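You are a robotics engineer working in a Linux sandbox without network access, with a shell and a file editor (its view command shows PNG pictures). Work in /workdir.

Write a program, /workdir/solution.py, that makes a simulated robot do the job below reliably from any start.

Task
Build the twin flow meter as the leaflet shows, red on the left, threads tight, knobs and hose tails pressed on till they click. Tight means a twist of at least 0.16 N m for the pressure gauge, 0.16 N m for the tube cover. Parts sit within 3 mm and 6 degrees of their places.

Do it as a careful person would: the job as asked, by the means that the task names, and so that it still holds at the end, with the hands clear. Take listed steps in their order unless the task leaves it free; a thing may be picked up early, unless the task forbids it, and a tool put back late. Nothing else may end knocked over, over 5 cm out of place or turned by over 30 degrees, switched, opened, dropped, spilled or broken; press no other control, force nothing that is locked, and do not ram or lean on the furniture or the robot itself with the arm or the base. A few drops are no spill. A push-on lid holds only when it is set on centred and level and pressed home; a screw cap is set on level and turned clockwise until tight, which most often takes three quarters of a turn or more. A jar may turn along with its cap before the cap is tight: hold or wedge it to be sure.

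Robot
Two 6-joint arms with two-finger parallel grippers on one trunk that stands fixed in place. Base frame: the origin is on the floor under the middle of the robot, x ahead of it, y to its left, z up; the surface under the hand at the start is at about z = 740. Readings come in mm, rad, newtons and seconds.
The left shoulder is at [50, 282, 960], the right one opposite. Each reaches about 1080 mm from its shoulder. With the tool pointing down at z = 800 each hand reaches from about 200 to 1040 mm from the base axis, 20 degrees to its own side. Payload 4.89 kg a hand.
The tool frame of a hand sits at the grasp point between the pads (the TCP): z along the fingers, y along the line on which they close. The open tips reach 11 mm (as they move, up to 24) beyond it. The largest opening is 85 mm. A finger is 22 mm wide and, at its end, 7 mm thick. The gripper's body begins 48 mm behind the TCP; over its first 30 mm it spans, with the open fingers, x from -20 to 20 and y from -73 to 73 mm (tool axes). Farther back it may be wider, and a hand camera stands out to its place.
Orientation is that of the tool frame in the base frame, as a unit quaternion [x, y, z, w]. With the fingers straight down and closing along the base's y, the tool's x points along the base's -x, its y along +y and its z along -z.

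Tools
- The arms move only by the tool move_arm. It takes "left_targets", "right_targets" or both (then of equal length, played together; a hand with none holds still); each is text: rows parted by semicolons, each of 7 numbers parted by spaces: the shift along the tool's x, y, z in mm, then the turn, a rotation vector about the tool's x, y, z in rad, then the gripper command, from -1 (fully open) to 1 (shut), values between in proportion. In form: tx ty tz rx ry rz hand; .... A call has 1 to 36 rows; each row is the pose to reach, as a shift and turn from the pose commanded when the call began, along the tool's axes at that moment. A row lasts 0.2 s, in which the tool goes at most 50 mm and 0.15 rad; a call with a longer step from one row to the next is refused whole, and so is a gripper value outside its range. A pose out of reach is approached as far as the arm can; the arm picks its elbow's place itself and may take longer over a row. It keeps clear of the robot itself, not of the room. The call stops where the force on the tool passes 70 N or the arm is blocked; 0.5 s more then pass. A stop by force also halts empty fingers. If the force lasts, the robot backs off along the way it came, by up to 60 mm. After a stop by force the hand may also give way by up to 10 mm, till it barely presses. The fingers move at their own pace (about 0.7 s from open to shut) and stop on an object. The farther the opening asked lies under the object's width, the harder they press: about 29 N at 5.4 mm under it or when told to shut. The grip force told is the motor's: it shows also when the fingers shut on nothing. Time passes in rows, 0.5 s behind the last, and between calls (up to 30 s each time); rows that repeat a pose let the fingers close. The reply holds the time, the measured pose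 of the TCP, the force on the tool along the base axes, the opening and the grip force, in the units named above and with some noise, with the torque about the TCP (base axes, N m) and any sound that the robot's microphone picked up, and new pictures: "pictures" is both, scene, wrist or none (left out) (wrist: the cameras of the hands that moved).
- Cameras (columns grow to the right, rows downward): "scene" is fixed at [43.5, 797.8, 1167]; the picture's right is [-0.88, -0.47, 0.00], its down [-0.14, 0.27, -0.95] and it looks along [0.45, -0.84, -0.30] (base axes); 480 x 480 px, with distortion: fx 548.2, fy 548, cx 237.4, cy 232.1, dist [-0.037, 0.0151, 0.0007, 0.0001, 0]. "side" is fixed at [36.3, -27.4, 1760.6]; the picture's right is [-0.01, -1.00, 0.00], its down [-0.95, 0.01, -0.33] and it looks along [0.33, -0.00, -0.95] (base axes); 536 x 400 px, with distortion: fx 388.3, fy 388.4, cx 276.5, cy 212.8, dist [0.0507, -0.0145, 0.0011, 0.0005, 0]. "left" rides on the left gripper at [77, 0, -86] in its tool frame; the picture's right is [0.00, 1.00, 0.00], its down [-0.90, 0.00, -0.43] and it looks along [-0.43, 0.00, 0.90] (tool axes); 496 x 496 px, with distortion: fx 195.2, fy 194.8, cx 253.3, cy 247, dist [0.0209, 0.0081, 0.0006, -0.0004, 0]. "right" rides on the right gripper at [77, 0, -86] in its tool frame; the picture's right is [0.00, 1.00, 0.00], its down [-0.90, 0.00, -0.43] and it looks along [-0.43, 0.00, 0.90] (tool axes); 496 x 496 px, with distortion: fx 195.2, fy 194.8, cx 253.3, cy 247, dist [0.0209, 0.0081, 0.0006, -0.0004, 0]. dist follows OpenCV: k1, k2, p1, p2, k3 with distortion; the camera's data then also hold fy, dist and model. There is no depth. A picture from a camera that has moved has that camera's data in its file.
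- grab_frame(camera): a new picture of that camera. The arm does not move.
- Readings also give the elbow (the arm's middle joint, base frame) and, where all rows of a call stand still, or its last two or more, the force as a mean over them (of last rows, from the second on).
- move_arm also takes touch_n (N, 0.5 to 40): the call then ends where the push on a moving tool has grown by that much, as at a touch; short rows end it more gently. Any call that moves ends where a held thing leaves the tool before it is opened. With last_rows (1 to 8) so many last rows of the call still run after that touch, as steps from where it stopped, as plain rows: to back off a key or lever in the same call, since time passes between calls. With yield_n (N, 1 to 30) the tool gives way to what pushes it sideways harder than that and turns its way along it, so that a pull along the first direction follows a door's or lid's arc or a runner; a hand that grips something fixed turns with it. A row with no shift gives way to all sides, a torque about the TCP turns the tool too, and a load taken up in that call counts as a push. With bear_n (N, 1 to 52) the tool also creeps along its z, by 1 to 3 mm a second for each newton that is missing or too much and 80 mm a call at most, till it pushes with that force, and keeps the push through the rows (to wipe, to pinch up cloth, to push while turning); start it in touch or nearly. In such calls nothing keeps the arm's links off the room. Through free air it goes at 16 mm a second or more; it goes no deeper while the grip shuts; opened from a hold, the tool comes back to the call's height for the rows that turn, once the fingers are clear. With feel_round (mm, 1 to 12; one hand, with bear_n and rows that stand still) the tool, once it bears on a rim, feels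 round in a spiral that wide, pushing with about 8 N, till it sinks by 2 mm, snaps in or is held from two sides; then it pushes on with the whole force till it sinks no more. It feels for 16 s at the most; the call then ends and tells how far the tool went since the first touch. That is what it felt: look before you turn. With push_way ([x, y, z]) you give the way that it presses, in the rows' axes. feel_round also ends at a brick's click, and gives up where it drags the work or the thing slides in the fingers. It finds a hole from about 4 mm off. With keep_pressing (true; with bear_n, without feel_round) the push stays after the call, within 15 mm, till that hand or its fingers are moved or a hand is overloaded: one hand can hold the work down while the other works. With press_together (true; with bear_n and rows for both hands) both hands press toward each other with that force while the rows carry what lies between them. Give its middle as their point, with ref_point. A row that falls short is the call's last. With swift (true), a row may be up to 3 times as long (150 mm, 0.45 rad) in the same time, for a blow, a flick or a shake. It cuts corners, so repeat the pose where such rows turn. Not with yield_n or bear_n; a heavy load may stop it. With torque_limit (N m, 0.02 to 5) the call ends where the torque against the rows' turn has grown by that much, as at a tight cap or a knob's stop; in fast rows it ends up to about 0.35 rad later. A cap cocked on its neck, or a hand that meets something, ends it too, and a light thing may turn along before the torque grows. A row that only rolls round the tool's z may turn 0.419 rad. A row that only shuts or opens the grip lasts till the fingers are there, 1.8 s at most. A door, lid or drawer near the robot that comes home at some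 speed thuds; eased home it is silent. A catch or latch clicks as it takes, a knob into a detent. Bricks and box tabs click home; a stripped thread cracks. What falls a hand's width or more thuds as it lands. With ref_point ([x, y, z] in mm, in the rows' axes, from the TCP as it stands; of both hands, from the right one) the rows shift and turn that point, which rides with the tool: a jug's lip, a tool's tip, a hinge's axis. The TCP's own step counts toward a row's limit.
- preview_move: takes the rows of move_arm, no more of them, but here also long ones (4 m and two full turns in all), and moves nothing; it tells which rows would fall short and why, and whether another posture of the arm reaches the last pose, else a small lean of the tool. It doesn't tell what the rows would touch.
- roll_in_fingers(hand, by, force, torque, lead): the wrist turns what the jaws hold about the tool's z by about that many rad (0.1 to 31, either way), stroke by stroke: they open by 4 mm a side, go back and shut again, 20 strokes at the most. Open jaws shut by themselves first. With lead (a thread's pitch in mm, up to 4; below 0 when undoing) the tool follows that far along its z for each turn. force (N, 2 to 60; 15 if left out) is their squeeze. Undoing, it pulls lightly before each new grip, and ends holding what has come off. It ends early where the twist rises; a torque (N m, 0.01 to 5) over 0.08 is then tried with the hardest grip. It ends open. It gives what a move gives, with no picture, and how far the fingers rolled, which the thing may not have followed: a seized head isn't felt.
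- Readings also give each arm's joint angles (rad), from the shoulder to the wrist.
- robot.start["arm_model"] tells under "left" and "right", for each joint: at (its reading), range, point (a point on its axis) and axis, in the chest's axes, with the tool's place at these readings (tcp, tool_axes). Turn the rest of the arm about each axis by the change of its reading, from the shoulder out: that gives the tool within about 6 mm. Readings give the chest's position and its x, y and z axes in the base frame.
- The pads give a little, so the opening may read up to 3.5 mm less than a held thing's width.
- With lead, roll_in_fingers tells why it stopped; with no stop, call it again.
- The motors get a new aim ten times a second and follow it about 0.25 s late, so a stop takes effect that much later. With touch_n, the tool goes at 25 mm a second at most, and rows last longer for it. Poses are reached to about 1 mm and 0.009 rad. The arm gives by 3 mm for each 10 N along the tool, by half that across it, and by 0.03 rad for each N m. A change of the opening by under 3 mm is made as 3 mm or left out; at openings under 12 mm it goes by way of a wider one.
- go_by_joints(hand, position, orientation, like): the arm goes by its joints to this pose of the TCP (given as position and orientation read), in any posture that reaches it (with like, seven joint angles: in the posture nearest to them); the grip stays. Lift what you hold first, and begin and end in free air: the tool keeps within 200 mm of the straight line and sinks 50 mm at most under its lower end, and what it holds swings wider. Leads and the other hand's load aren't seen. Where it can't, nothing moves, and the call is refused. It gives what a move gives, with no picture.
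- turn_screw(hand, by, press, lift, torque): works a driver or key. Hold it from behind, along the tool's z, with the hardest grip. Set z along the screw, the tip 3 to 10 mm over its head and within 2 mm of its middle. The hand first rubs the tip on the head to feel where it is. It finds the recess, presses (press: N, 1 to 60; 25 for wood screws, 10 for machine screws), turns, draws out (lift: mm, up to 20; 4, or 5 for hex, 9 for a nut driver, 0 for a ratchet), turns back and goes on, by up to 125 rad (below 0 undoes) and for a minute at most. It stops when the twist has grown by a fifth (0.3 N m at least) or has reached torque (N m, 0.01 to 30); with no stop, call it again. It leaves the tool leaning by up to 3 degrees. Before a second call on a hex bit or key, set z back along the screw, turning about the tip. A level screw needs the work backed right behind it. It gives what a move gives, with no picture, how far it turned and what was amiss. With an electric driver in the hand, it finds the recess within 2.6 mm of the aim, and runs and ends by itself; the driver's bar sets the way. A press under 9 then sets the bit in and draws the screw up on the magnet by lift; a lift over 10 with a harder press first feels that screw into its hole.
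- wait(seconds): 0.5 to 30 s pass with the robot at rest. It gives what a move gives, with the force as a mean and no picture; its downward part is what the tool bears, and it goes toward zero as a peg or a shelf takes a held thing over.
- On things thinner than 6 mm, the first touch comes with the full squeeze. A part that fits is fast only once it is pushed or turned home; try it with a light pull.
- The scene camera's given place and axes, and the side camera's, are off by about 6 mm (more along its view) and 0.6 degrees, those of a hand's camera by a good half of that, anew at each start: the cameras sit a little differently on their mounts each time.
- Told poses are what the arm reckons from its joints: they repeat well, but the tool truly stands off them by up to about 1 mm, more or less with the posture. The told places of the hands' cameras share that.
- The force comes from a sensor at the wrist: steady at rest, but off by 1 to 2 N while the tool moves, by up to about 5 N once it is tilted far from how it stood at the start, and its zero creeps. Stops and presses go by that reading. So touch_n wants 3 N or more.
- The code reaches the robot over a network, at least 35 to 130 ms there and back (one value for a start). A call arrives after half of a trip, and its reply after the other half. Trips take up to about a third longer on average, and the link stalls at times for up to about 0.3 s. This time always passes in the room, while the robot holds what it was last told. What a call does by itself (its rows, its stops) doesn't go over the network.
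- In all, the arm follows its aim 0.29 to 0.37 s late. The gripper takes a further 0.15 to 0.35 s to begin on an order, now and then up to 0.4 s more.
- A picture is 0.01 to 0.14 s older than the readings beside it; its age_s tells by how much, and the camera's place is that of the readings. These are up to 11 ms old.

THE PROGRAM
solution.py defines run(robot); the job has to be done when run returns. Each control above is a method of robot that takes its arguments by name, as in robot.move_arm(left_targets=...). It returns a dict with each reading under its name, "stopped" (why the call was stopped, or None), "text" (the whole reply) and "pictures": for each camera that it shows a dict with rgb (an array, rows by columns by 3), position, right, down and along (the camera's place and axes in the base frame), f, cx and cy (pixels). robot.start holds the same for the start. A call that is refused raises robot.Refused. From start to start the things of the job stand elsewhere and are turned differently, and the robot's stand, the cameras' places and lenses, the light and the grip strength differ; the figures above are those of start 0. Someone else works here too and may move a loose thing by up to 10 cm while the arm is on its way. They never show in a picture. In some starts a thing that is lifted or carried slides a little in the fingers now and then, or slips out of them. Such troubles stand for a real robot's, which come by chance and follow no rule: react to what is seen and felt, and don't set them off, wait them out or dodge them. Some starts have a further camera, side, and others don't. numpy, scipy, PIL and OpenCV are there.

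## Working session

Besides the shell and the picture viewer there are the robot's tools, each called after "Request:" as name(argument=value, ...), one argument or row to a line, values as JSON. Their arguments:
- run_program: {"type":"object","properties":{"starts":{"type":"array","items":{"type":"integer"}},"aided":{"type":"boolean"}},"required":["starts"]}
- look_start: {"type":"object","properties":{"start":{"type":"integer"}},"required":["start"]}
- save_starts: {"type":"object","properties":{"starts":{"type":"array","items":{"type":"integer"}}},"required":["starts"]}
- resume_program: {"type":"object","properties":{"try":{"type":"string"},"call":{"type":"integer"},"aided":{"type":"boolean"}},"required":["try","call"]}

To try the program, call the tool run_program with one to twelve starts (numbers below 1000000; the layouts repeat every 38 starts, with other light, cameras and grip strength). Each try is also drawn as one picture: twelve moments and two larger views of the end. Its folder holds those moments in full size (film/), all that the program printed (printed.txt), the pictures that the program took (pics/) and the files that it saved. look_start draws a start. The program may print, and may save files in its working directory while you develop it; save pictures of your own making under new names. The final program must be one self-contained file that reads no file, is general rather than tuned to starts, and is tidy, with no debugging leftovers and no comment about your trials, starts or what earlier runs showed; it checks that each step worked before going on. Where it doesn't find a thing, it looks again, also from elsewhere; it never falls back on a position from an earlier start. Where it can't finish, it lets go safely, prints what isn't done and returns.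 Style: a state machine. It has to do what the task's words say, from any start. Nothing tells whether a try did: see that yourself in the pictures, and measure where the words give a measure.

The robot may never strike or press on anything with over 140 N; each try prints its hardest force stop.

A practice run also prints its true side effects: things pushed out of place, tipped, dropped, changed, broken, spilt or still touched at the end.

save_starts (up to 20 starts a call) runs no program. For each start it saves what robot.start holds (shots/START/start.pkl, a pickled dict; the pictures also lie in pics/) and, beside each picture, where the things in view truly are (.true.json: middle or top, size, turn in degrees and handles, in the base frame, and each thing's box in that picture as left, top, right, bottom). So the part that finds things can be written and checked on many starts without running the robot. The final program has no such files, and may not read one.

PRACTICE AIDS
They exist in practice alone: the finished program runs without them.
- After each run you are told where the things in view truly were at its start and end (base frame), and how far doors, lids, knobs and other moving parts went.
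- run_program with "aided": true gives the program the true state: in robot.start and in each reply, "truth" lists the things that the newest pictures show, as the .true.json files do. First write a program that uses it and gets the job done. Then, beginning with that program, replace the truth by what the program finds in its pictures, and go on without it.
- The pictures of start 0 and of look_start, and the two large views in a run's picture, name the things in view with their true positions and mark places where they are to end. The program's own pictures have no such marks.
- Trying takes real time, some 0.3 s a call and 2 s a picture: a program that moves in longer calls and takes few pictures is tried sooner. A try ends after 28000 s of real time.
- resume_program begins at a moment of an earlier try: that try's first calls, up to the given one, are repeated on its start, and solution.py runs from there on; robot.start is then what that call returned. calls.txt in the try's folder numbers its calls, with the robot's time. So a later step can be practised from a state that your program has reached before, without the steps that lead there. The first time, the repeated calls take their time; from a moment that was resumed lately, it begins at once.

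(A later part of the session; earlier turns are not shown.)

```bash
cd /workdir; cat src/a_geometry.py src/b_kit.py
```

```text
"""Builds the twin flow meter with two arms and their hand cameras.

The job is a state machine (class Job, at the end of the file). It finds the
block, calibrates both hand cameras on it, surveys the bench, and then takes
the leaflet's steps in order: locate a part, pick it, pass it to the other hand
if it lies on its side, seat it, press or screw it home, and check it.

Lengths are in mm, angles in rad unless a name says degrees, forces in N.
"""
import copy
import heapq
import itertools
import math
from dataclasses import dataclass
from enum import Enum, auto
from functools import cache
from typing import NamedTuple

import cv2
import numpy as np
from scipy import ndimage
from scipy.spatial.transform import Rotation

AHEAD, LEFT, UP = np.eye(3)


class Trouble(Exception):
    """A step did not go as planned; the job recovers and tries again."""


class Lost(Trouble):
    """Something is not where it was thought to be; the job surveys the bench anew."""


# --------------------------------------------------------------------------
# Geometry
# --------------------------------------------------------------------------

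def norm(vectors):
    return np.sqrt(np.sum(np.square(vectors), axis=-1))


def unit(vectors):
    return vectors / np.maximum(norm(vectors), 1e-9)[..., None]


def turn(rotation_vector):
    return Rotation.from_rotvec(rotation_vector).as_matrix()


def frame(z, x):
    """Axes with the given z, and with x as near to the given x as can be."""
    z = unit(z)
    x = unit(x - z * (x @ z))
    return np.column_stack([x, np.cross(z, x), z])


def upright_frame(z):
    """Axes with the given z and a level y."""
    return frame(z, UP if abs(z[2]) < 0.999 else AHEAD)


def heading(degrees):
    return np.array([math.cos(math.radians(degrees)), math.sin(math.radians(degrees)), 0.0])


def circle(count):
    return np.array([heading(360 * index / count) for index in range(count)])


def downward(degrees=180):
    """The tool pointing down, with its camera toward that heading."""
    return frame(-UP, heading(degrees))


def degrees_between(a, b):
    return math.degrees(math.acos(np.clip(a @ b, -1, 1)))


def angle_between(axes, other_axes):
    return math.acos(np.clip((np.sum(axes * other_axes) - 1) / 2, -1, 1))


def lattice(xs, ys, zs):
    """All points with these coordinates, indexed by x, y and z."""
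    return np.stack(np.meshgrid(xs, ys, zs, indexing="ij"), -1).astype(float)


def box_distance(points, low, high):
    outside = np.maximum(np.subtract(low, points), np.subtract(points, high))
    return norm(np.maximum(outside, 0)) + np.minimum(outside.max(-1), 0)


def cylinder_distance(points, foot, axis, length, radius):
    along = (points - foot) @ axis
    radial = norm(points - foot - along[..., None] * axis) - radius
    axial = np.maximum(-along, along - length)
    return np.hypot(np.maximum(radial, 0), np.maximum(axial, 0)) + np.minimum(np.maximum(radial, axial), 0)


class Pose(NamedTuple):
    place: np.ndarray
    axes: np.ndarray

    def to_base(self, points):
        return self.place + np.asarray(points, float) @ self.axes.T

    def to_local(self, points):
        return (points - self.place) @ self.axes

    def shifted(self, offset):
        return Pose(self.place + offset, self.axes)

    def backed(self, distance):
        return self.shifted(-distance * self.axes[:, 2])


# --------------------------------------------------------------------------
# The kit: shapes of the parts and of the block
# --------------------------------------------------------------------------

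class Piece(NamedTuple):
    """A round section of a part, from low to high along its axis, with the roundings of its two rims."""
    low: float
    high: float
    radius: float
    colour: str
    roundings: tuple = (0.5, 0.5)


@dataclass(eq=False)
class Kind:
    """A sort of part. Heights run along its axis from the end that goes down."""
    name: str
    pieces: list
    marker_index: int        # of the piece by whose colour it is spotted
    least_quality: float     # how like the pictures it must be to count as found
    end_grip: float          # height of the finger tips when it is held from its top
    side_grips: tuple        # heights of the pads' middle when it is held from the side to be passed on
    most_lean: float         # degrees by which it may lean and still be taken from its top
    sunk: float = 0          # height up to which its holder hides it
    symmetric: bool = False  # whether either end may go down

    def __post_init__(self):
        self.length = max(piece.high for piece in self.pieces)
        self.widest = max(self.pieces, key=lambda piece: piece.radius)
        self.radius = self.widest.radius
        self.marker = self.pieces[self.marker_index]
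        self.marker_height = (self.marker.low + self.marker.high) / 2
        rows = [row for piece in self.pieces for row in self.outline_rows(piece)]
        self.template = np.array([numbers for numbers, _ in rows], np.float32).T
        colours = np.array([colour for _, colour in rows])
        self.colours = tuple((name, colours == name) for name in np.unique(colours))

    def outline_rows(self, piece):
        """Rows of height, radius, rounding, end, spread and flare; see silhouette()."""
        span = piece.high - piece.low
        heights = np.linspace(piece.low + 3, piece.high - 3, min(round(span / 4), 9))
        rows = [(height, piece.radius, 0, 0, 0, side) for height in heights for side in (-1, 1)]
        for end, height, rounding in zip((-1, 1), piece[:2], piece.roundings):
            if any(other.low < height + end * 0.1 < other.high and other.radius > piece.radius - 1.5
                   and other.colour != "clear" and span > 1 for other in self.pieces):
                continue
            rim = (height - end * rounding, piece.radius, rounding, end)
            rows += [(*rim, math.tan(angle), 0) for angle in np.linspace(-1, 1, 3 + int(piece.radius / 3))]
            rows += [(*rim, 2 * side, side) for side in (-1, 1)]
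        return [(row, piece.colour) for row in rows]

    def radii(self, heights):
        return np.max([np.where((piece.low <= heights) & (heights <= piece.high), piece.radius, 0)
                       for piece in self.pieces], axis=0)


def knob(colour):
    return Kind(colour + " knob", [Piece(0, 18, 13.3, colour, (1.5, 1.5))], 0, 0.45, 5, (-4.5,), 40)


def flow_float(colour):
    return Kind(colour + " float", [Piece(0, 18, 5.1, colour, (2.5, 2.5))], 0, 0.3, 9, (-3.5,), 15, symmetric=True)


RED_KNOB, GREEN_KNOB = knob("red"), knob("green")
RED_FLOAT, GREEN_FLOAT = flow_float("red"), flow_float("green")
FILTER = Kind("filter", [Piece(0, 18, 5.3, "bronze", (2.5, 0.3))], 0, 0.4, 9, (-3.5,), 15)
TAIL = Kind("hose tail", [Piece(0, 14.5, 4.9, "brass", (1.5, 0)), Piece(14.5, 24.5, 8.7, "brass"),
                          Piece(24.5, 46, 3.8, "brass")], 1, 0.4, 28, (14, 10, 18, 21), 20, 14)
GAUGE = Kind("gauge", [Piece(0, 10, 5.7, "brass"), Piece(10, 20, 8.7, "brass"), Piece(20, 41.7, 25, "dark"),
                       Piece(41.7, 42, 23.5, "white", (0, 0))], 3, 0.35, 23, (5, 4), 50)
TUBE = Kind("flow tube", [Piece(0, 22, 9, "white"), Piece(22, 85, 9, "clear")], 0, 0.4, 62, (30, 15, 45), 15, 16)
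COVER = Kind("tube cover", [Piece(0, 15, 19.5, "dark", (1, 1)), Piece(15, 103, 18, "clear", (0, 9))],
             0, 0.2, 75, (45, 30, 58), 15)


@dataclass(eq=False)
class Part:
    """A part at its foot and axis: in the base frame, or in the tool frame while it is held."""
    kind: Kind
    foot: np.ndarray
    axis: np.ndarray
    quality: float = 1.0
    seen_in: tuple = ()      # the views that show it where it is

    def at(self, height):
        return self.foot + np.multiply.outer(height, self.axis)

    @property
    def middle(self):
        return self.at(self.kind.length / 2)

    @property
    def lean(self):
        return degrees_between(self.axis, UP)

    def flipped(self):
        return Part(self.kind, self.at(self.kind.length), -self.axis, self.quality)

    def turn_round(self):
        self.foot, self.axis = self.at(self.kind.length), -self.axis

    def held_in(self, pose):
        return Part(self.kind, pose.to_local(self.foot), self.axis @ pose.axes, self.quality)

    def carried_to(self, pose):
        return Part(self.kind, pose.to_base(self.foot), pose.axes @ self.axis, self.quality)

    def distance(self, points):
        return np.min([cylinder_distance(points, self.at(piece.low), self.axis, piece.high - piece.low, piece.radius)
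                       for piece in self.kind.pieces], axis=0)

    def points(self):
        """Points on its surface."""
        heights = np.linspace(0, self.kind.length, 2 + round(self.kind.length / 6))
        ring = circle(8) @ upright_frame(self.axis).T
        return (self.at(heights)[:, None] + self.kind.radii(heights)[:, None, None] * ring).reshape(-1, 3)

    def extent(self):
        """Heights of its lowest and highest point."""
        rims = [self.at(height)[2] + side * piece.radius * norm(self.axis[:2])
                for piece in self.kind.pieces for height in piece[:2] for side in (-1, 1)]
        return min(rims), max(rims)


# The block's frame has its origin in the middle of its top, x toward the inlet and y to the left.
BLOCK_HEIGHT, MAT_HEIGHT = 36.0, 10.0
FLAT_SPOT = (-29.0, 0.0)
BLOCK_BOXES = [((-47.5, -105, -36), (47.5, 105, 0)), ((47.5, -9, -28), (68, 9, -8))]
FITTINGS = [(20, 0, 30, 11)] + [(x, side * y, height, radius) for side in (1, -1) for x, y, height, radius in
                                ((24, 66, 12, 14), (-28, 88, 16.5, 9.5), (-28, 45, 8, 10), (-28, 45, 21, 3.5))]


class Fastening(Enum):
    PRESS = auto()
    SCREW = auto()
    STAND = auto()
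    DROP = auto()


class Step(NamedTuple):
    """Where a part goes on the block. The heights are those of its foot above the block's top."""
    kind: Kind
    x: float
    y: float
    approach: float      # where it is brought to, clear of everything
    rim: float           # where it rests if it misses its way in
    entered: float       # where a light push brings it, or where it is let go to drop in
    home: float
    fastening: Fastening

    def __str__(self):
        return {1: "left ", 0: "", -1: "right "}[np.sign(self.y)] + self.kind.name

    def part(self, height):
        return Part(self.kind, np.array([self.x, self.y, height], float), UP)


STEPS = [
    Step(RED_KNOB, -28, 45, 31, 21, 13, 8, Fastening.PRESS),
    Step(GREEN_KNOB, -28, -45, 31, 21, 13, 8, Fastening.PRESS),
    Step(TAIL, -28, 88, 27, 16.5, 7, 2, Fastening.PRESS),
    Step(TAIL, -28, -88, 27, 16.5, 7, 2, Fastening.PRESS),
    Step(FILTER, 20, 0, 40, 30, 22.5, 0, Fastening.DROP),
    Step(GAUGE, 20, 0, 40, 30, 24, 20, Fastening.SCREW),
    Step(TUBE, 24, 66, 22, 12, 0, 0, Fastening.STAND),
    Step(TUBE, 24, -66, 22, 12, 0, 0, Fastening.STAND),
    Step(RED_FLOAT, 24, 66, 95, 85, 77.5, 22, Fastening.DROP),
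    Step(GREEN_FLOAT, 24, -66, 95, 85, 77.5, 22, Fastening.DROP),
    Step(COVER, 24, 66, 97, 12, 4.5, 0.5, Fastening.SCREW),
    Step(COVER, 24, -66, 97, 12, 4.5, 0.5, Fastening.SCREW),
]


def block_distance(block, points):
    local = block.to_local(points)
    boxes = [box_distance(local, low, high) for low, high in BLOCK_BOXES]
    posts = [cylinder_distance(local, np.array([x, y, 0]), UP, height, radius) for x, y, height, radius in FITTINGS]
    return np.min(boxes + posts, axis=0)
```

```bash
cd /workdir; cat src/d_views.py src/e_parts.py
```

```text
# --------------------------------------------------------------------------
# Pictures
# --------------------------------------------------------------------------

# Ranges of hue (degrees), saturation and value, after white balance.
COLOURS = {
    "red": ((-14, 12), (0.45, 2), (0.08, 2)),
    "green": ((118, 158), (0.39, 2), (0.10, 2)),
    "brass": ((35, 58), (0.42, 2), (0.10, 2)),
    "bronze": ((27, 36), (0.33, 0.60), (0.15, 2)),
    "dark": ((-99, 399), (-1, 0.26), (-1, 0.33)),
    "white": ((-99, 399), (-1, 0.14), (0.50, 2)),
    "tinted": ((-99, 399), (0.33, 2), (0.08, 2)),
    "clear": ((-99, 399), (-1, 2), (-1, 2)),
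    "blue mat": ((208, 234), (0.24, 0.55), (0.15, 2)),
    "green mat": ((128, 165), (0.14, 0.33), (0.18, 2)),
    "yellow mat": ((40, 49), (0.42, 0.63), (0.40, 2)),
    "table": ((-99, 399), (-1, 0.11), (0.33, 2)),
}
COLOUR_SOFTNESS = (4, 0.08, 0.06)
MATS = ("blue mat", "green mat", "yellow mat")
MAT_BRIGHTNESS = 140     # pictures that show the blue mat darker than this are brightened
USEFUL_ROWS = 376        # below these, a hand camera sees only its gripper


def sample(image, pixels, interpolation=cv2.INTER_LINEAR):
    """The image's values at any array of pixel positions; zero outside of it."""
    flat = pixels.reshape(-1, 2).astype(np.float32)
    values = cv2.remap(image, np.resize(flat, (len(flat) // 512 + 1, 512, 2)), None, interpolation)
    return np.float32(values.reshape(-1, *image.shape[2:])[:len(flat)]).reshape(pixels.shape[:-1] + image.shape[2:])


def colour_cast(pixels):
    """A camera's tint, as the grey things among these pixels suggest it."""
    pale = pixels[(pixels.max(1) < 250) & (pixels.min(1) > 70)]
    tints, cast = pale / pale.mean(1, keepdims=True), np.ones(3, np.float32)
    for tolerance in (0.32, 0.2, 0.12):
        grey = tints[np.ptp(tints / cast, axis=1) < tolerance]
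        if len(grey) > 200:
            cast = np.median(grey, axis=0)
    return cast


def colour_map(image, name):
    """How well each pixel has the named colour, from 0 to 255."""
    hsv = cv2.cvtColor(cv2.GaussianBlur(np.float32(image), (0, 0), 0.6) / 255, cv2.COLOR_RGB2HSV)
    hsv[..., 0] = (hsv[..., 0] + 60) % 360 - 60
    fit = 255
    for channel, (low, high), softness in zip(cv2.split(hsv), COLOURS[name], COLOUR_SOFTNESS):
        fit = fit * np.clip(np.minimum(channel - low, high - channel) / softness + 1, 0, 1)
    return cv2.convertScaleAbs(fit)


def brightened(rgb):
    """Makes up for the short exposure of a picture with much white in it."""
    mat = rgb[::3, ::3].max(2)[colour_map(rgb[::3, ::3], "blue mat") > 200]
    return cv2.convertScaleAbs(rgb, alpha=np.clip(MAT_BRIGHTNESS / np.median(mat), 1, 1.4) if len(mat) > 500 else 1)


class View:
    """A white-balanced picture of a hand camera, with the calibrated pose of that camera."""

    def __init__(self, hand, picture):
        self.hand = hand
        self.focal = np.array([picture["f"], picture["fy"]], np.float32)
        self.middle = np.array([picture["cx"], picture["cy"]], np.float32)
        self.distortion = [float(k) for k in picture["dist"][:4]]
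        axes = np.column_stack([picture[name] for name in ("right", "down", "along")])
        self.told = Pose(np.array(picture["position"], float), Rotation.from_matrix(axes).as_matrix())
        self.correct(hand.mount)
        rgb = np.float32(picture["rgb"][:USEFUL_ROWS])
        self.unhidden = np.zeros(rgb.shape[:2], np.uint8)
        self.unhidden[4:-6, 4:-4] = 1
        for box in finger_boxes(hand.width):
            outline = self.project(hand.pose.to_base(lattice(*box).reshape(-1, 3)))
            cv2.fillConvexPoly(self.unhidden, cv2.convexHull(outline.round().astype(np.int32)), 0)
        hand.casts.append(colour_cast(rgb[self.unhidden > 0][::7]))
        self.image = brightened(rgb / np.median(hand.casts, axis=0))
        self.maps = {}

    def correct(self, mount):
        """Applies the mount's error: a shift in mm and a turn in hundredths of a rad."""
        self.place = self.told.to_base(mount[:3])
        self.axes = self.told.axes @ turn(mount[3:] / 100)

    def project(self, points):
        local = (points - self.place.astype(points.dtype)) @ self.axes.astype(points.dtype)
        depth = np.maximum(local[..., 2], 1)
        x, y = np.clip(local[..., 0] / depth, -2, 2), np.clip(local[..., 1] / depth, -2, 2)
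        k1, k2, p1, p2 = self.distortion
        r2 = x * x + y * y
        gain = 1 + r2 * (k1 + k2 * r2) + 2 * (p1 * y + p2 * x)
        return np.stack([x * gain + p2 * r2, y * gain + p1 * r2], -1) * self.focal + self.middle

    def shows(self, points):
        return sample(self.unhidden, self.project(points), cv2.INTER_NEAREST) > 0

    def colour(self, name, pixels):
        """How well each of these pixels has that colour, from 0 to 1."""
        if name not in self.maps:
            self.maps[name] = colour_map(self.image, name)
        return sample(self.maps[name], pixels) / 255


def colour_shares(views, grid, names, nearness):
    """For each colour and each place of a grid, the share of views that show it there; near views count most."""
    grid = np.float32(grid)
    shares, total = dict.fromkeys(names, 0), 1e-6
    for view in views:
        pixels = view.project(grid)
        weight = sample(view.unhidden, pixels, cv2.INTER_NEAREST) * (200 / norm(grid - np.float32(view.place))) ** nearness
        total += weight
        for name in shares:
            shares[name] += weight * view.colour(name, pixels)
    return {name: share / total for name, share in shares.items()}


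class Outline(NamedTuple):
    """Points on edges as one view sees them, their outward normals, and how much each counts."""
    points: np.ndarray
    normals: np.ndarray
    weights: np.ndarray
    colours: tuple = ()


def find_edges(view, outline, reach):
    """Searches across each outline point; gives the edges' pixels, their normals and weights."""
    pixels = view.project(outline.points)
    along = unit(view.project(outline.points + 0.1 * unit(np.cross(outline.normals, outline.points - view.place))) - pixels)
    across = along[:, ::-1] * [1, -1]
    across *= np.sign(np.sum(across * (view.project(outline.points + outline.normals) - pixels), 1))[:, None]
    steps = np.arange(-reach - 1, reach + 1.01, 0.5)
    line = pixels[:, None] + steps[:, None] * across[:, None]
    colours = sum(sample(view.image, line + k * along[:, None], cv2.INTER_CUBIC) for k in (-0.7, 0, 0.7)) / 3
    slope = norm(colours[:, 2:] - colours[:, :-2])
    before, here, after = slope[:, :-2], slope[:, 1:-1], slope[:, 2:]
    peaks = np.where((here >= before) & (here >= after), here * np.exp(-0.7 * (steps[2:-2] / reach) ** 2), 0)
    for name, which in outline.colours:
        inside, outside = (view.colour(name, line[which, 2:-2] + k * across[which, None]) for k in (-1.5, 1.5))
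        peaks[which] *= 0.15 + 0.85 * inside * (1 - 0.8 * outside * (name != "clear"))
    best = np.arange(len(pixels)), peaks.argmax(1)
    bend = np.minimum(before[best] - 2 * here[best] + after[best], -1e-6)
    shift = steps[2:-2][best[1]] + np.clip(0.25 * (before[best] - after[best]) / bend, -0.5, 0.5)
    return pixels + shift[:, None] * across, across, outline.weights * np.clip(peaks[best] / 10 - 0.25, 0, 1)


class Fit(NamedTuple):
    state: np.ndarray
    quality: float


def fit_edges(views, outline_of, start, spread, reaches):
    """Adjusts a state till its outlines lie on edges; gives it and the share of points that do.

    The spread tells how far each number of the state may be expected to lie from its start.
    """
    start, spread = np.array(start, float), np.array(spread, float)
    state = start

    def misses(trial):
        return np.concatenate([np.sum((view.project(outline_of(trial, view).points) - pixels) * across, 1)
                               for view, (pixels, across, _) in zip(views, edges)])

    for reach in reaches:
        edges = [find_edges(view, outline_of(state, view), reach) for view in views]
        weights = np.concatenate([weight for _, _, weight in edges])
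        miss = misses(state)
        slopes = np.column_stack([(misses(state + 0.01 * way) - miss) / 0.01 for way in np.eye(len(state))])
        step = np.zeros(len(state))
        for _ in range(5):
            robust = weights / (1 + ((miss + slopes @ step) / (0.25 * reach)) ** 2)
            normal = slopes.T @ (slopes * robust[:, None]) + np.diag(spread ** -2)
            step = -np.linalg.solve(normal, slopes.T @ (robust * miss) + (state - start) / spread ** 2)
        state = state + step
    expected = sum(outline_of(state, view).weights.sum() for view in views)
    return Fit(state, weights @ np.exp(-misses(state) ** 2) / max(expected, 8))


# --------------------------------------------------------------------------
# Finding the block
# --------------------------------------------------------------------------

def rectangle_edges(x, y, count):
    shares = np.linspace(0.12, 0.88, count)
    points = [(np.interp(t, (0, 1), x), side, 0) for side in y for t in shares]
    points += [(side, np.interp(t, (0, 1), y), 0) for side in x for t in shares]
    return np.array(points), np.repeat([[0, -1, 0], [0, 1, 0], [-1, 0, 0], [1, 0, 0]], count, 0)


FACE_POINTS, FACE_NORMALS = map(np.vstack, zip(
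    rectangle_edges((-46.8, 46.8), (-104.2, 104.2), 12),
    rectangle_edges((-42, -16), (10, 22), 4),
    rectangle_edges((-42, -16), (-22, -10), 4)))


def block_pose(state):
    """The block's state is the middle of its top and its turn in hundredths of a rad."""
    return Pose(state[:3], turn(UP * state[3] / 100))


def block_state(pose):
    return np.array([*pose.place, 100 * math.atan2(pose.axes[1, 0], pose.axes[0, 0])])


def block_outline(state, view):
    """The edges of the block's top and of the red and green patches on it."""
    if len(state) > 4:
        view.correct(state[4:])
    pose = block_pose(state)
    points = pose.to_base(FACE_POINTS)
    return Outline(points, FACE_NORMALS @ pose.axes.T, view.shows(points) * 1.0)


def search_block(view, height):
    """Looks for a red and a green patch side by side; gives the best block state and its quality."""
    grid = lattice(np.arange(100, 750), np.arange(-500, 500), [height])[:, :, 0]
    pixels = view.project(np.float32(grid))
    patches = []
    for name in ("red", "green"):
        _, _, stats, middles = cv2.connectedComponentsWithStats(np.uint8(view.colour(name, pixels) > 0.5))
        sized = (stats[:, cv2.CC_STAT_AREA] > 100) & (stats[:, cv2.CC_STAT_AREA] < 520)
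        patches.append([grid[0, 0] + (row, column, 0) for column, row in middles[sized]])
    fits = [Fit(np.zeros(4), 0)]
    for red, green in itertools.product(*patches):
        if abs(norm(red - green) - 32) < 7:
            ahead = np.cross(unit(red - green), UP)
            start = [*((red + green) / 2 + 29 * ahead), 100 * math.atan2(ahead[1], ahead[0])]
            fits.append(fit_edges([view], block_outline, start, (8, 8, 8, 10), (8, 6, 4, 3, 2, 1.5)))
    return max(fits, key=lambda fit: fit.quality)


def refit_block(view, state):
    """Fits the block to a view from a state that may be some mm off."""
    return fit_edges([view], block_outline, state, (8, 8, 0.01, 8), (10, 7, 5, 3, 2, 1.5))


def guess_mount(hand, views, height):
    """From views with the camera on opposite sides of the block, tells the camera's shift from the block's place."""
    seen = np.array([search_block(view, height).state for view in views])
    rows = [np.hstack([np.eye(3), -view.axes]) for view in views] + [np.eye(3, 6, 3) / 5]
    answer = np.linalg.lstsq(np.vstack(rows), [*seen[:, :3].ravel(), 0, 0, 0])[0]
    hand.mount = hand.mount + [*answer[3:], 0, 0, 0]
    return np.array([*answer[:3], seen[:, 3].mean()])


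def calibrate(hand, views, block, height_spread):
    """Fits the camera's mount and the block to several views of one hand; gives the block and the quality."""
    spread = (20, 20, height_spread, 10, 4, 4, 7, 0.8, 0.8, 0.8)
    start = np.array([*block, *hand.mount])
    state, quality = fit_edges(views, block_outline, start, spread, (9, 7, 5, 3, 2, 1.5, 1.5))
    hand.mount = state[4:]
    for view in views:
        view.correct(hand.mount)
    return Fit(state[:4], quality)


# --------------------------------------------------------------------------
# Finding the parts
# --------------------------------------------------------------------------

# Clear plastic draws what is behind it toward a grey; in judging that, brightness counts less than colour.
CLEAR_TINT = np.float32([125, 135, 138])
SUBDUED = np.float32(np.eye(3) - 0.6 / 3)


def silhouette(kind, foot, axis, eye):
    """Outline points of one or many poses of a part, their outward normals, and how much of each is seen.

    A point lies on a flank (end 0, flare to either side) or on the rounded rim at the low or high end
    (end -1 or 1), where the spread places it along the rim and a flare turns it into the corner.
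    """
    height, radius, rounding, end, spread, flare = kind.template
    along = np.sum((eye - foot) * axis, -1, keepdims=True)
    toward = eye - foot - along * axis
    off_axis = np.maximum(norm(toward), 1)[..., None]
    basis = np.stack([axis, toward / off_axis, np.cross(axis, toward / off_axis)], -2)
    rise = along - height
    reach = np.hypot(rise, off_axis)
    sideways = spread * abs(rise) / reach + flare
    perspective = (abs(flare) * radius / np.maximum(off_axis, radius))
    normals = unit(np.stack([end * off_axis / reach, perspective - end * rise / reach, sideways], -1))
    points = unit(normals * np.float32([0, 1, 1])) * (radius - rounding)[:, None] + normals * rounding[:, None]
    points[..., 0] += height
    low, high, widest = kind.widest[:3]
    exit_height = height + (np.sqrt(np.maximum(widest ** 2 - points[..., 2] ** 2, 0)) - points[..., 1]) * rise / off_axis
    behind = (radius < widest) & (np.maximum(height, exit_height) > low + 0.5) & (np.minimum(height, exit_height) < high - 0.5)
    behind |= (off_axis < radius) & (end * rise <= 0)
    behind |= (height < kind.sunk) & (axis[..., 2:] > 0.95)
    lengths = np.where(end == 0, off_axis / reach, np.hypot(1, spread * rise / reach) / np.hypot(1, spread))
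    return foot[..., None, :] + points @ basis, normals @ basis, ~behind * lengths


def part_outline(part, view):
    points, normals, seen = silhouette(part.kind, part.foot, part.axis, view.place)
    return Outline(points, normals, seen * view.shows(points), part.kind.colours)


def likeness(kind, feet, axes, views, margin):
    """For many poses: the evidence along their outlines, and its mean from 0 to 1.

    An outline is borne out where the right colour lies just inside of it and another just outside.
    """
    totals, counts = np.zeros((2, len(kind.colours), len(feet)))
    for view in views:
        points, normals, seen = silhouette(kind, np.float32(feet), np.float32(axes), np.float32(view.place))
        step = np.float32(margin * norm(feet[0] - view.place) / view.focal[0])
        inner = view.project(points - normals * np.minimum(step, 0.7 * kind.template[1])[:, None])
        outer = view.project(points + normals * step)
        seen = seen * sample(view.unhidden, outer, cv2.INTER_NEAREST)
        around = sample(view.image, outer)
        change = sample(view.image, inner) - around
        for index, (name, which) in enumerate(kind.colours):
            if name == "clear":
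                veil, shift = (CLEAR_TINT - around[:, which]) @ SUBDUED, change[:, which] @ SUBDUED
                along = np.sum(shift * unit(veil), -1)
                stray = norm(shift - np.clip(along, 0, 0.7 * norm(veil))[..., None] * unit(veil))
                fit = np.clip(along / (2 + 0.2 * norm(veil)), 0, 1) / (1 + (stray / 15) ** 2)
            else:
                inside, outside = (view.colour(name, pixels[:, which]) for pixels in (inner, outer))
                fit = inside * np.minimum(norm(change[:, which]) / 45, 1) * (1 - 0.6 * outside)
            totals[index] += np.sum(fit * seen[:, which], 1)
            counts[index] += seen[:, which].sum(1)
    shares = {name: share for (name, _), share in zip(kind.colours, totals / (counts + 3))}
    telling = np.where(axes[:, 2] > 0.3, shares[kind.marker.colour], shares[kind.widest.colour])
    quality = np.sqrt(totals.sum(0) / (counts.sum(0) + 3) * telling)
    return (quality - 0.2) * counts.sum(0) ** 0.3, quality


def nearest_views(views, point, count):
    return sorted((view for view in views if view.shows(point)), key=lambda view: norm(view.place - point))[:count]


RESTING_AXES = np.vstack([[UP] * 4, circle(30), unit(circle(12) + 1.4 * UP)])


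def search_pose(kind, spot, views, floor):
    """Finds the pose most like the pictures, with the marker piece near a spot and the lowest point on the floor.

    Each axis starts a line of ever finer guesses, and the worse lines are dropped on the way.
    The floor is a range of heights.
    """
    random = np.random.default_rng(0)
    marker = kind.marker_height
    axes = np.vstack([RESTING_AXES] + [-UP] * 4 * (kind is GAUGE))
    rims = np.array([(height - marker, piece.radius) for piece in kind.pieces for height in piece[:2]])
    spots = np.resize(spot, axes.shape)
    for lines, scale in ((24, 1), (14, 0.8), (8, 0.6), (5, 0.45), (4, 0.35), (3, 0.25), (2, 0.17), (1, 0.1)):
        count = len(axes)
        jitter = random.normal(0, 1, (2, count, 1 + 200 // (count + 2), 3))
        jitter[:, :, 0] = 0
        spots = (spots[:, None] + 4 * scale * jitter[0]).reshape(-1, 3)
        axes = unit(axes[:, None] + min(scale, 0.4) * 8 / kind.length * jitter[1]).reshape(-1, 3)
        under = np.min(np.column_stack([axes[:, 2], -norm(axes[:, :2])]) @ rims.T, 1)
        spots[:, 2] = np.clip(spots[:, 2] + under, *floor) - under
        evidence, quality = likeness(kind, spots - marker * axes, axes, views, 1.2 + 1.8 * scale)
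        unsteady = np.clip(5 * np.minimum(abs(axes[:, 2]), norm(axes[:, :2])) - 1, 0, 1)
        evidence *= 1 - np.where((axes[:, 2] > 0) & (kind.most_lean > 30), 0.03, 0.25) * unsteady
        best = evidence.reshape(count, -1).argmax(1) + np.arange(count) * jitter.shape[2]
        best = best[np.argsort(-evidence[best])[:lines]]
        spots, axes = spots[best], axes[best]
        if quality.max() < 0.3 - 0.12 * scale:
            break
    return Part(kind, spots[0] - marker * axes[0], axes[0], quality[best[0]])


def fit_part(part, views, shift=(3, 3, 3), tilt=(15, 15), reaches=(3, 2, 1.5, 1.5)):
    """Fits a part to edges; it may shift by some mm, and tilt upward and sideways by some hundredths of a rad."""
    ways = upright_frame(part.axis)[:, :2]

    def posed(state):
        axis = unit(part.axis + ways @ state[3:] / 100)
        return Part(part.kind, part.middle + state[:3] - axis * part.kind.length / 2, axis)

    state, _ = fit_edges(views, lambda state, view: part_outline(posed(state), view), np.zeros(5), (*shift, *tilt), reaches)
    fitted = posed(state)
    fitted.quality = quality_of(fitted, views)
    return fitted


def quality_of(part, views):
    return likeness(part.kind, part.foot[None], part.axis[None], views, 1.4)[1][0]


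def bore_sign(knob, views):
    """Above zero if the middle of the knob's foot stands out as the bore does, below zero if the face is plain."""
    total = 0
    for view in views:
        facing = unit(knob.foot - view.place) @ knob.axis
        if facing > 0.25 and view.shows(knob.foot):
            face = Pose(knob.foot, frame(knob.axis, view.place - knob.foot))
            strips = (face.to_base(lattice(np.linspace(-3, 3, 5), ys, [0])) for ys in ((-1.5, 0, 1.5), (-7, -6, 6, 7)))
            middle, sides = (sample(view.image, view.project(strip)).max(-1).mean((1, 2)) + 1 for strip in strips)
            contrast = min(abs(1 - middle / sides).max(), 0.3)
            total += (contrast - 0.11) * (facing * 200 / norm(knob.foot - view.place)) ** 2
    return total


def right_way_up(part, views):
    """Tells a knob's foot from its top, which the outline does not."""
    if part.kind in (RED_KNOB, GREEN_KNOB):
        return max((part, part.flipped()), key=lambda sense: bore_sign(sense, views))
    return part


def sharpness(part, view):
    """How far the corners at a part's top stand out, in a close view from the side."""
    points, normals, _, _ = part_outline(part, view)
    _, _, _, end, _, flare = part.kind.template
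    lines = points[:, None] + np.linspace(-2.5, 2, 19)[:, None] * normals[:, None]
    tints = unit(sample(view.image, view.project(lines)) + 10)
    from_inside, from_outside = norm(tints - tints[:, :1]), norm(tints - tints[:, -1:])
    filled = np.mean(from_outside / (from_inside + from_outside + 1e-6), axis=1)
    return filled[(end > 0) & (flare != 0)].mean() - 0.7 * filled[(end > 0) & (flare == 0)].mean()


def is_seated(step, block, view):
    """Whether a view shows the step's part in its seat. The floor of an empty bore is grey."""
    kind = step.kind
    if step.fastening is Fastening.DROP:
        top = block.to_base((step.x, step.y, step.home + kind.length) + lattice((-2, 0, 2), (-2, 0, 2), [0]))
        return view.colour("tinted", view.project(top)).mean() > 0.5
    feet = block.to_base([(step.x, step.y, height) for height in np.arange(step.home - 3, step.entered + 4, 0.5)])
    share = {Fastening.PRESS: 0.5, Fastening.STAND: 0.9, Fastening.SCREW: 1.1}[step.fastening]
    return likeness(kind, feet, np.resize(UP, feet.shape), [view], 1.2)[1].max() > share * kind.least_quality


def distinct(parts):
    """The parts without those that lie in an earlier one."""
    kept = []
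    for part in parts:
        if all(other.distance(part.at(part.kind.marker_height)) > 1 and other.distance(part.middle) > 1 for other in kept):
            kept.append(part)
    return kept


def blobs(grid, share, radius, allowed):
    """The places of a grid where a colour's share forms a blob of that radius, the clearest first."""
    size = 0.6 * radius / norm(grid[1, 0, 0] - grid[0, 0, 0])
    heat = ndimage.gaussian_filter(share, (size, size, 1))
    heat = (heat - 0.7 * ndimage.gaussian_filter(heat, (2 * size, 2 * size, 0))) * allowed
    flat = heat.max(2)
    while flat.max() > 0.02:
        row, column = map(int, np.unravel_index(flat.argmax(), flat.shape))
        yield grid[row, column, heat[row, column].argmax()]
        cv2.circle(flat, (column, row), round(3 + size), 0, -1)
```

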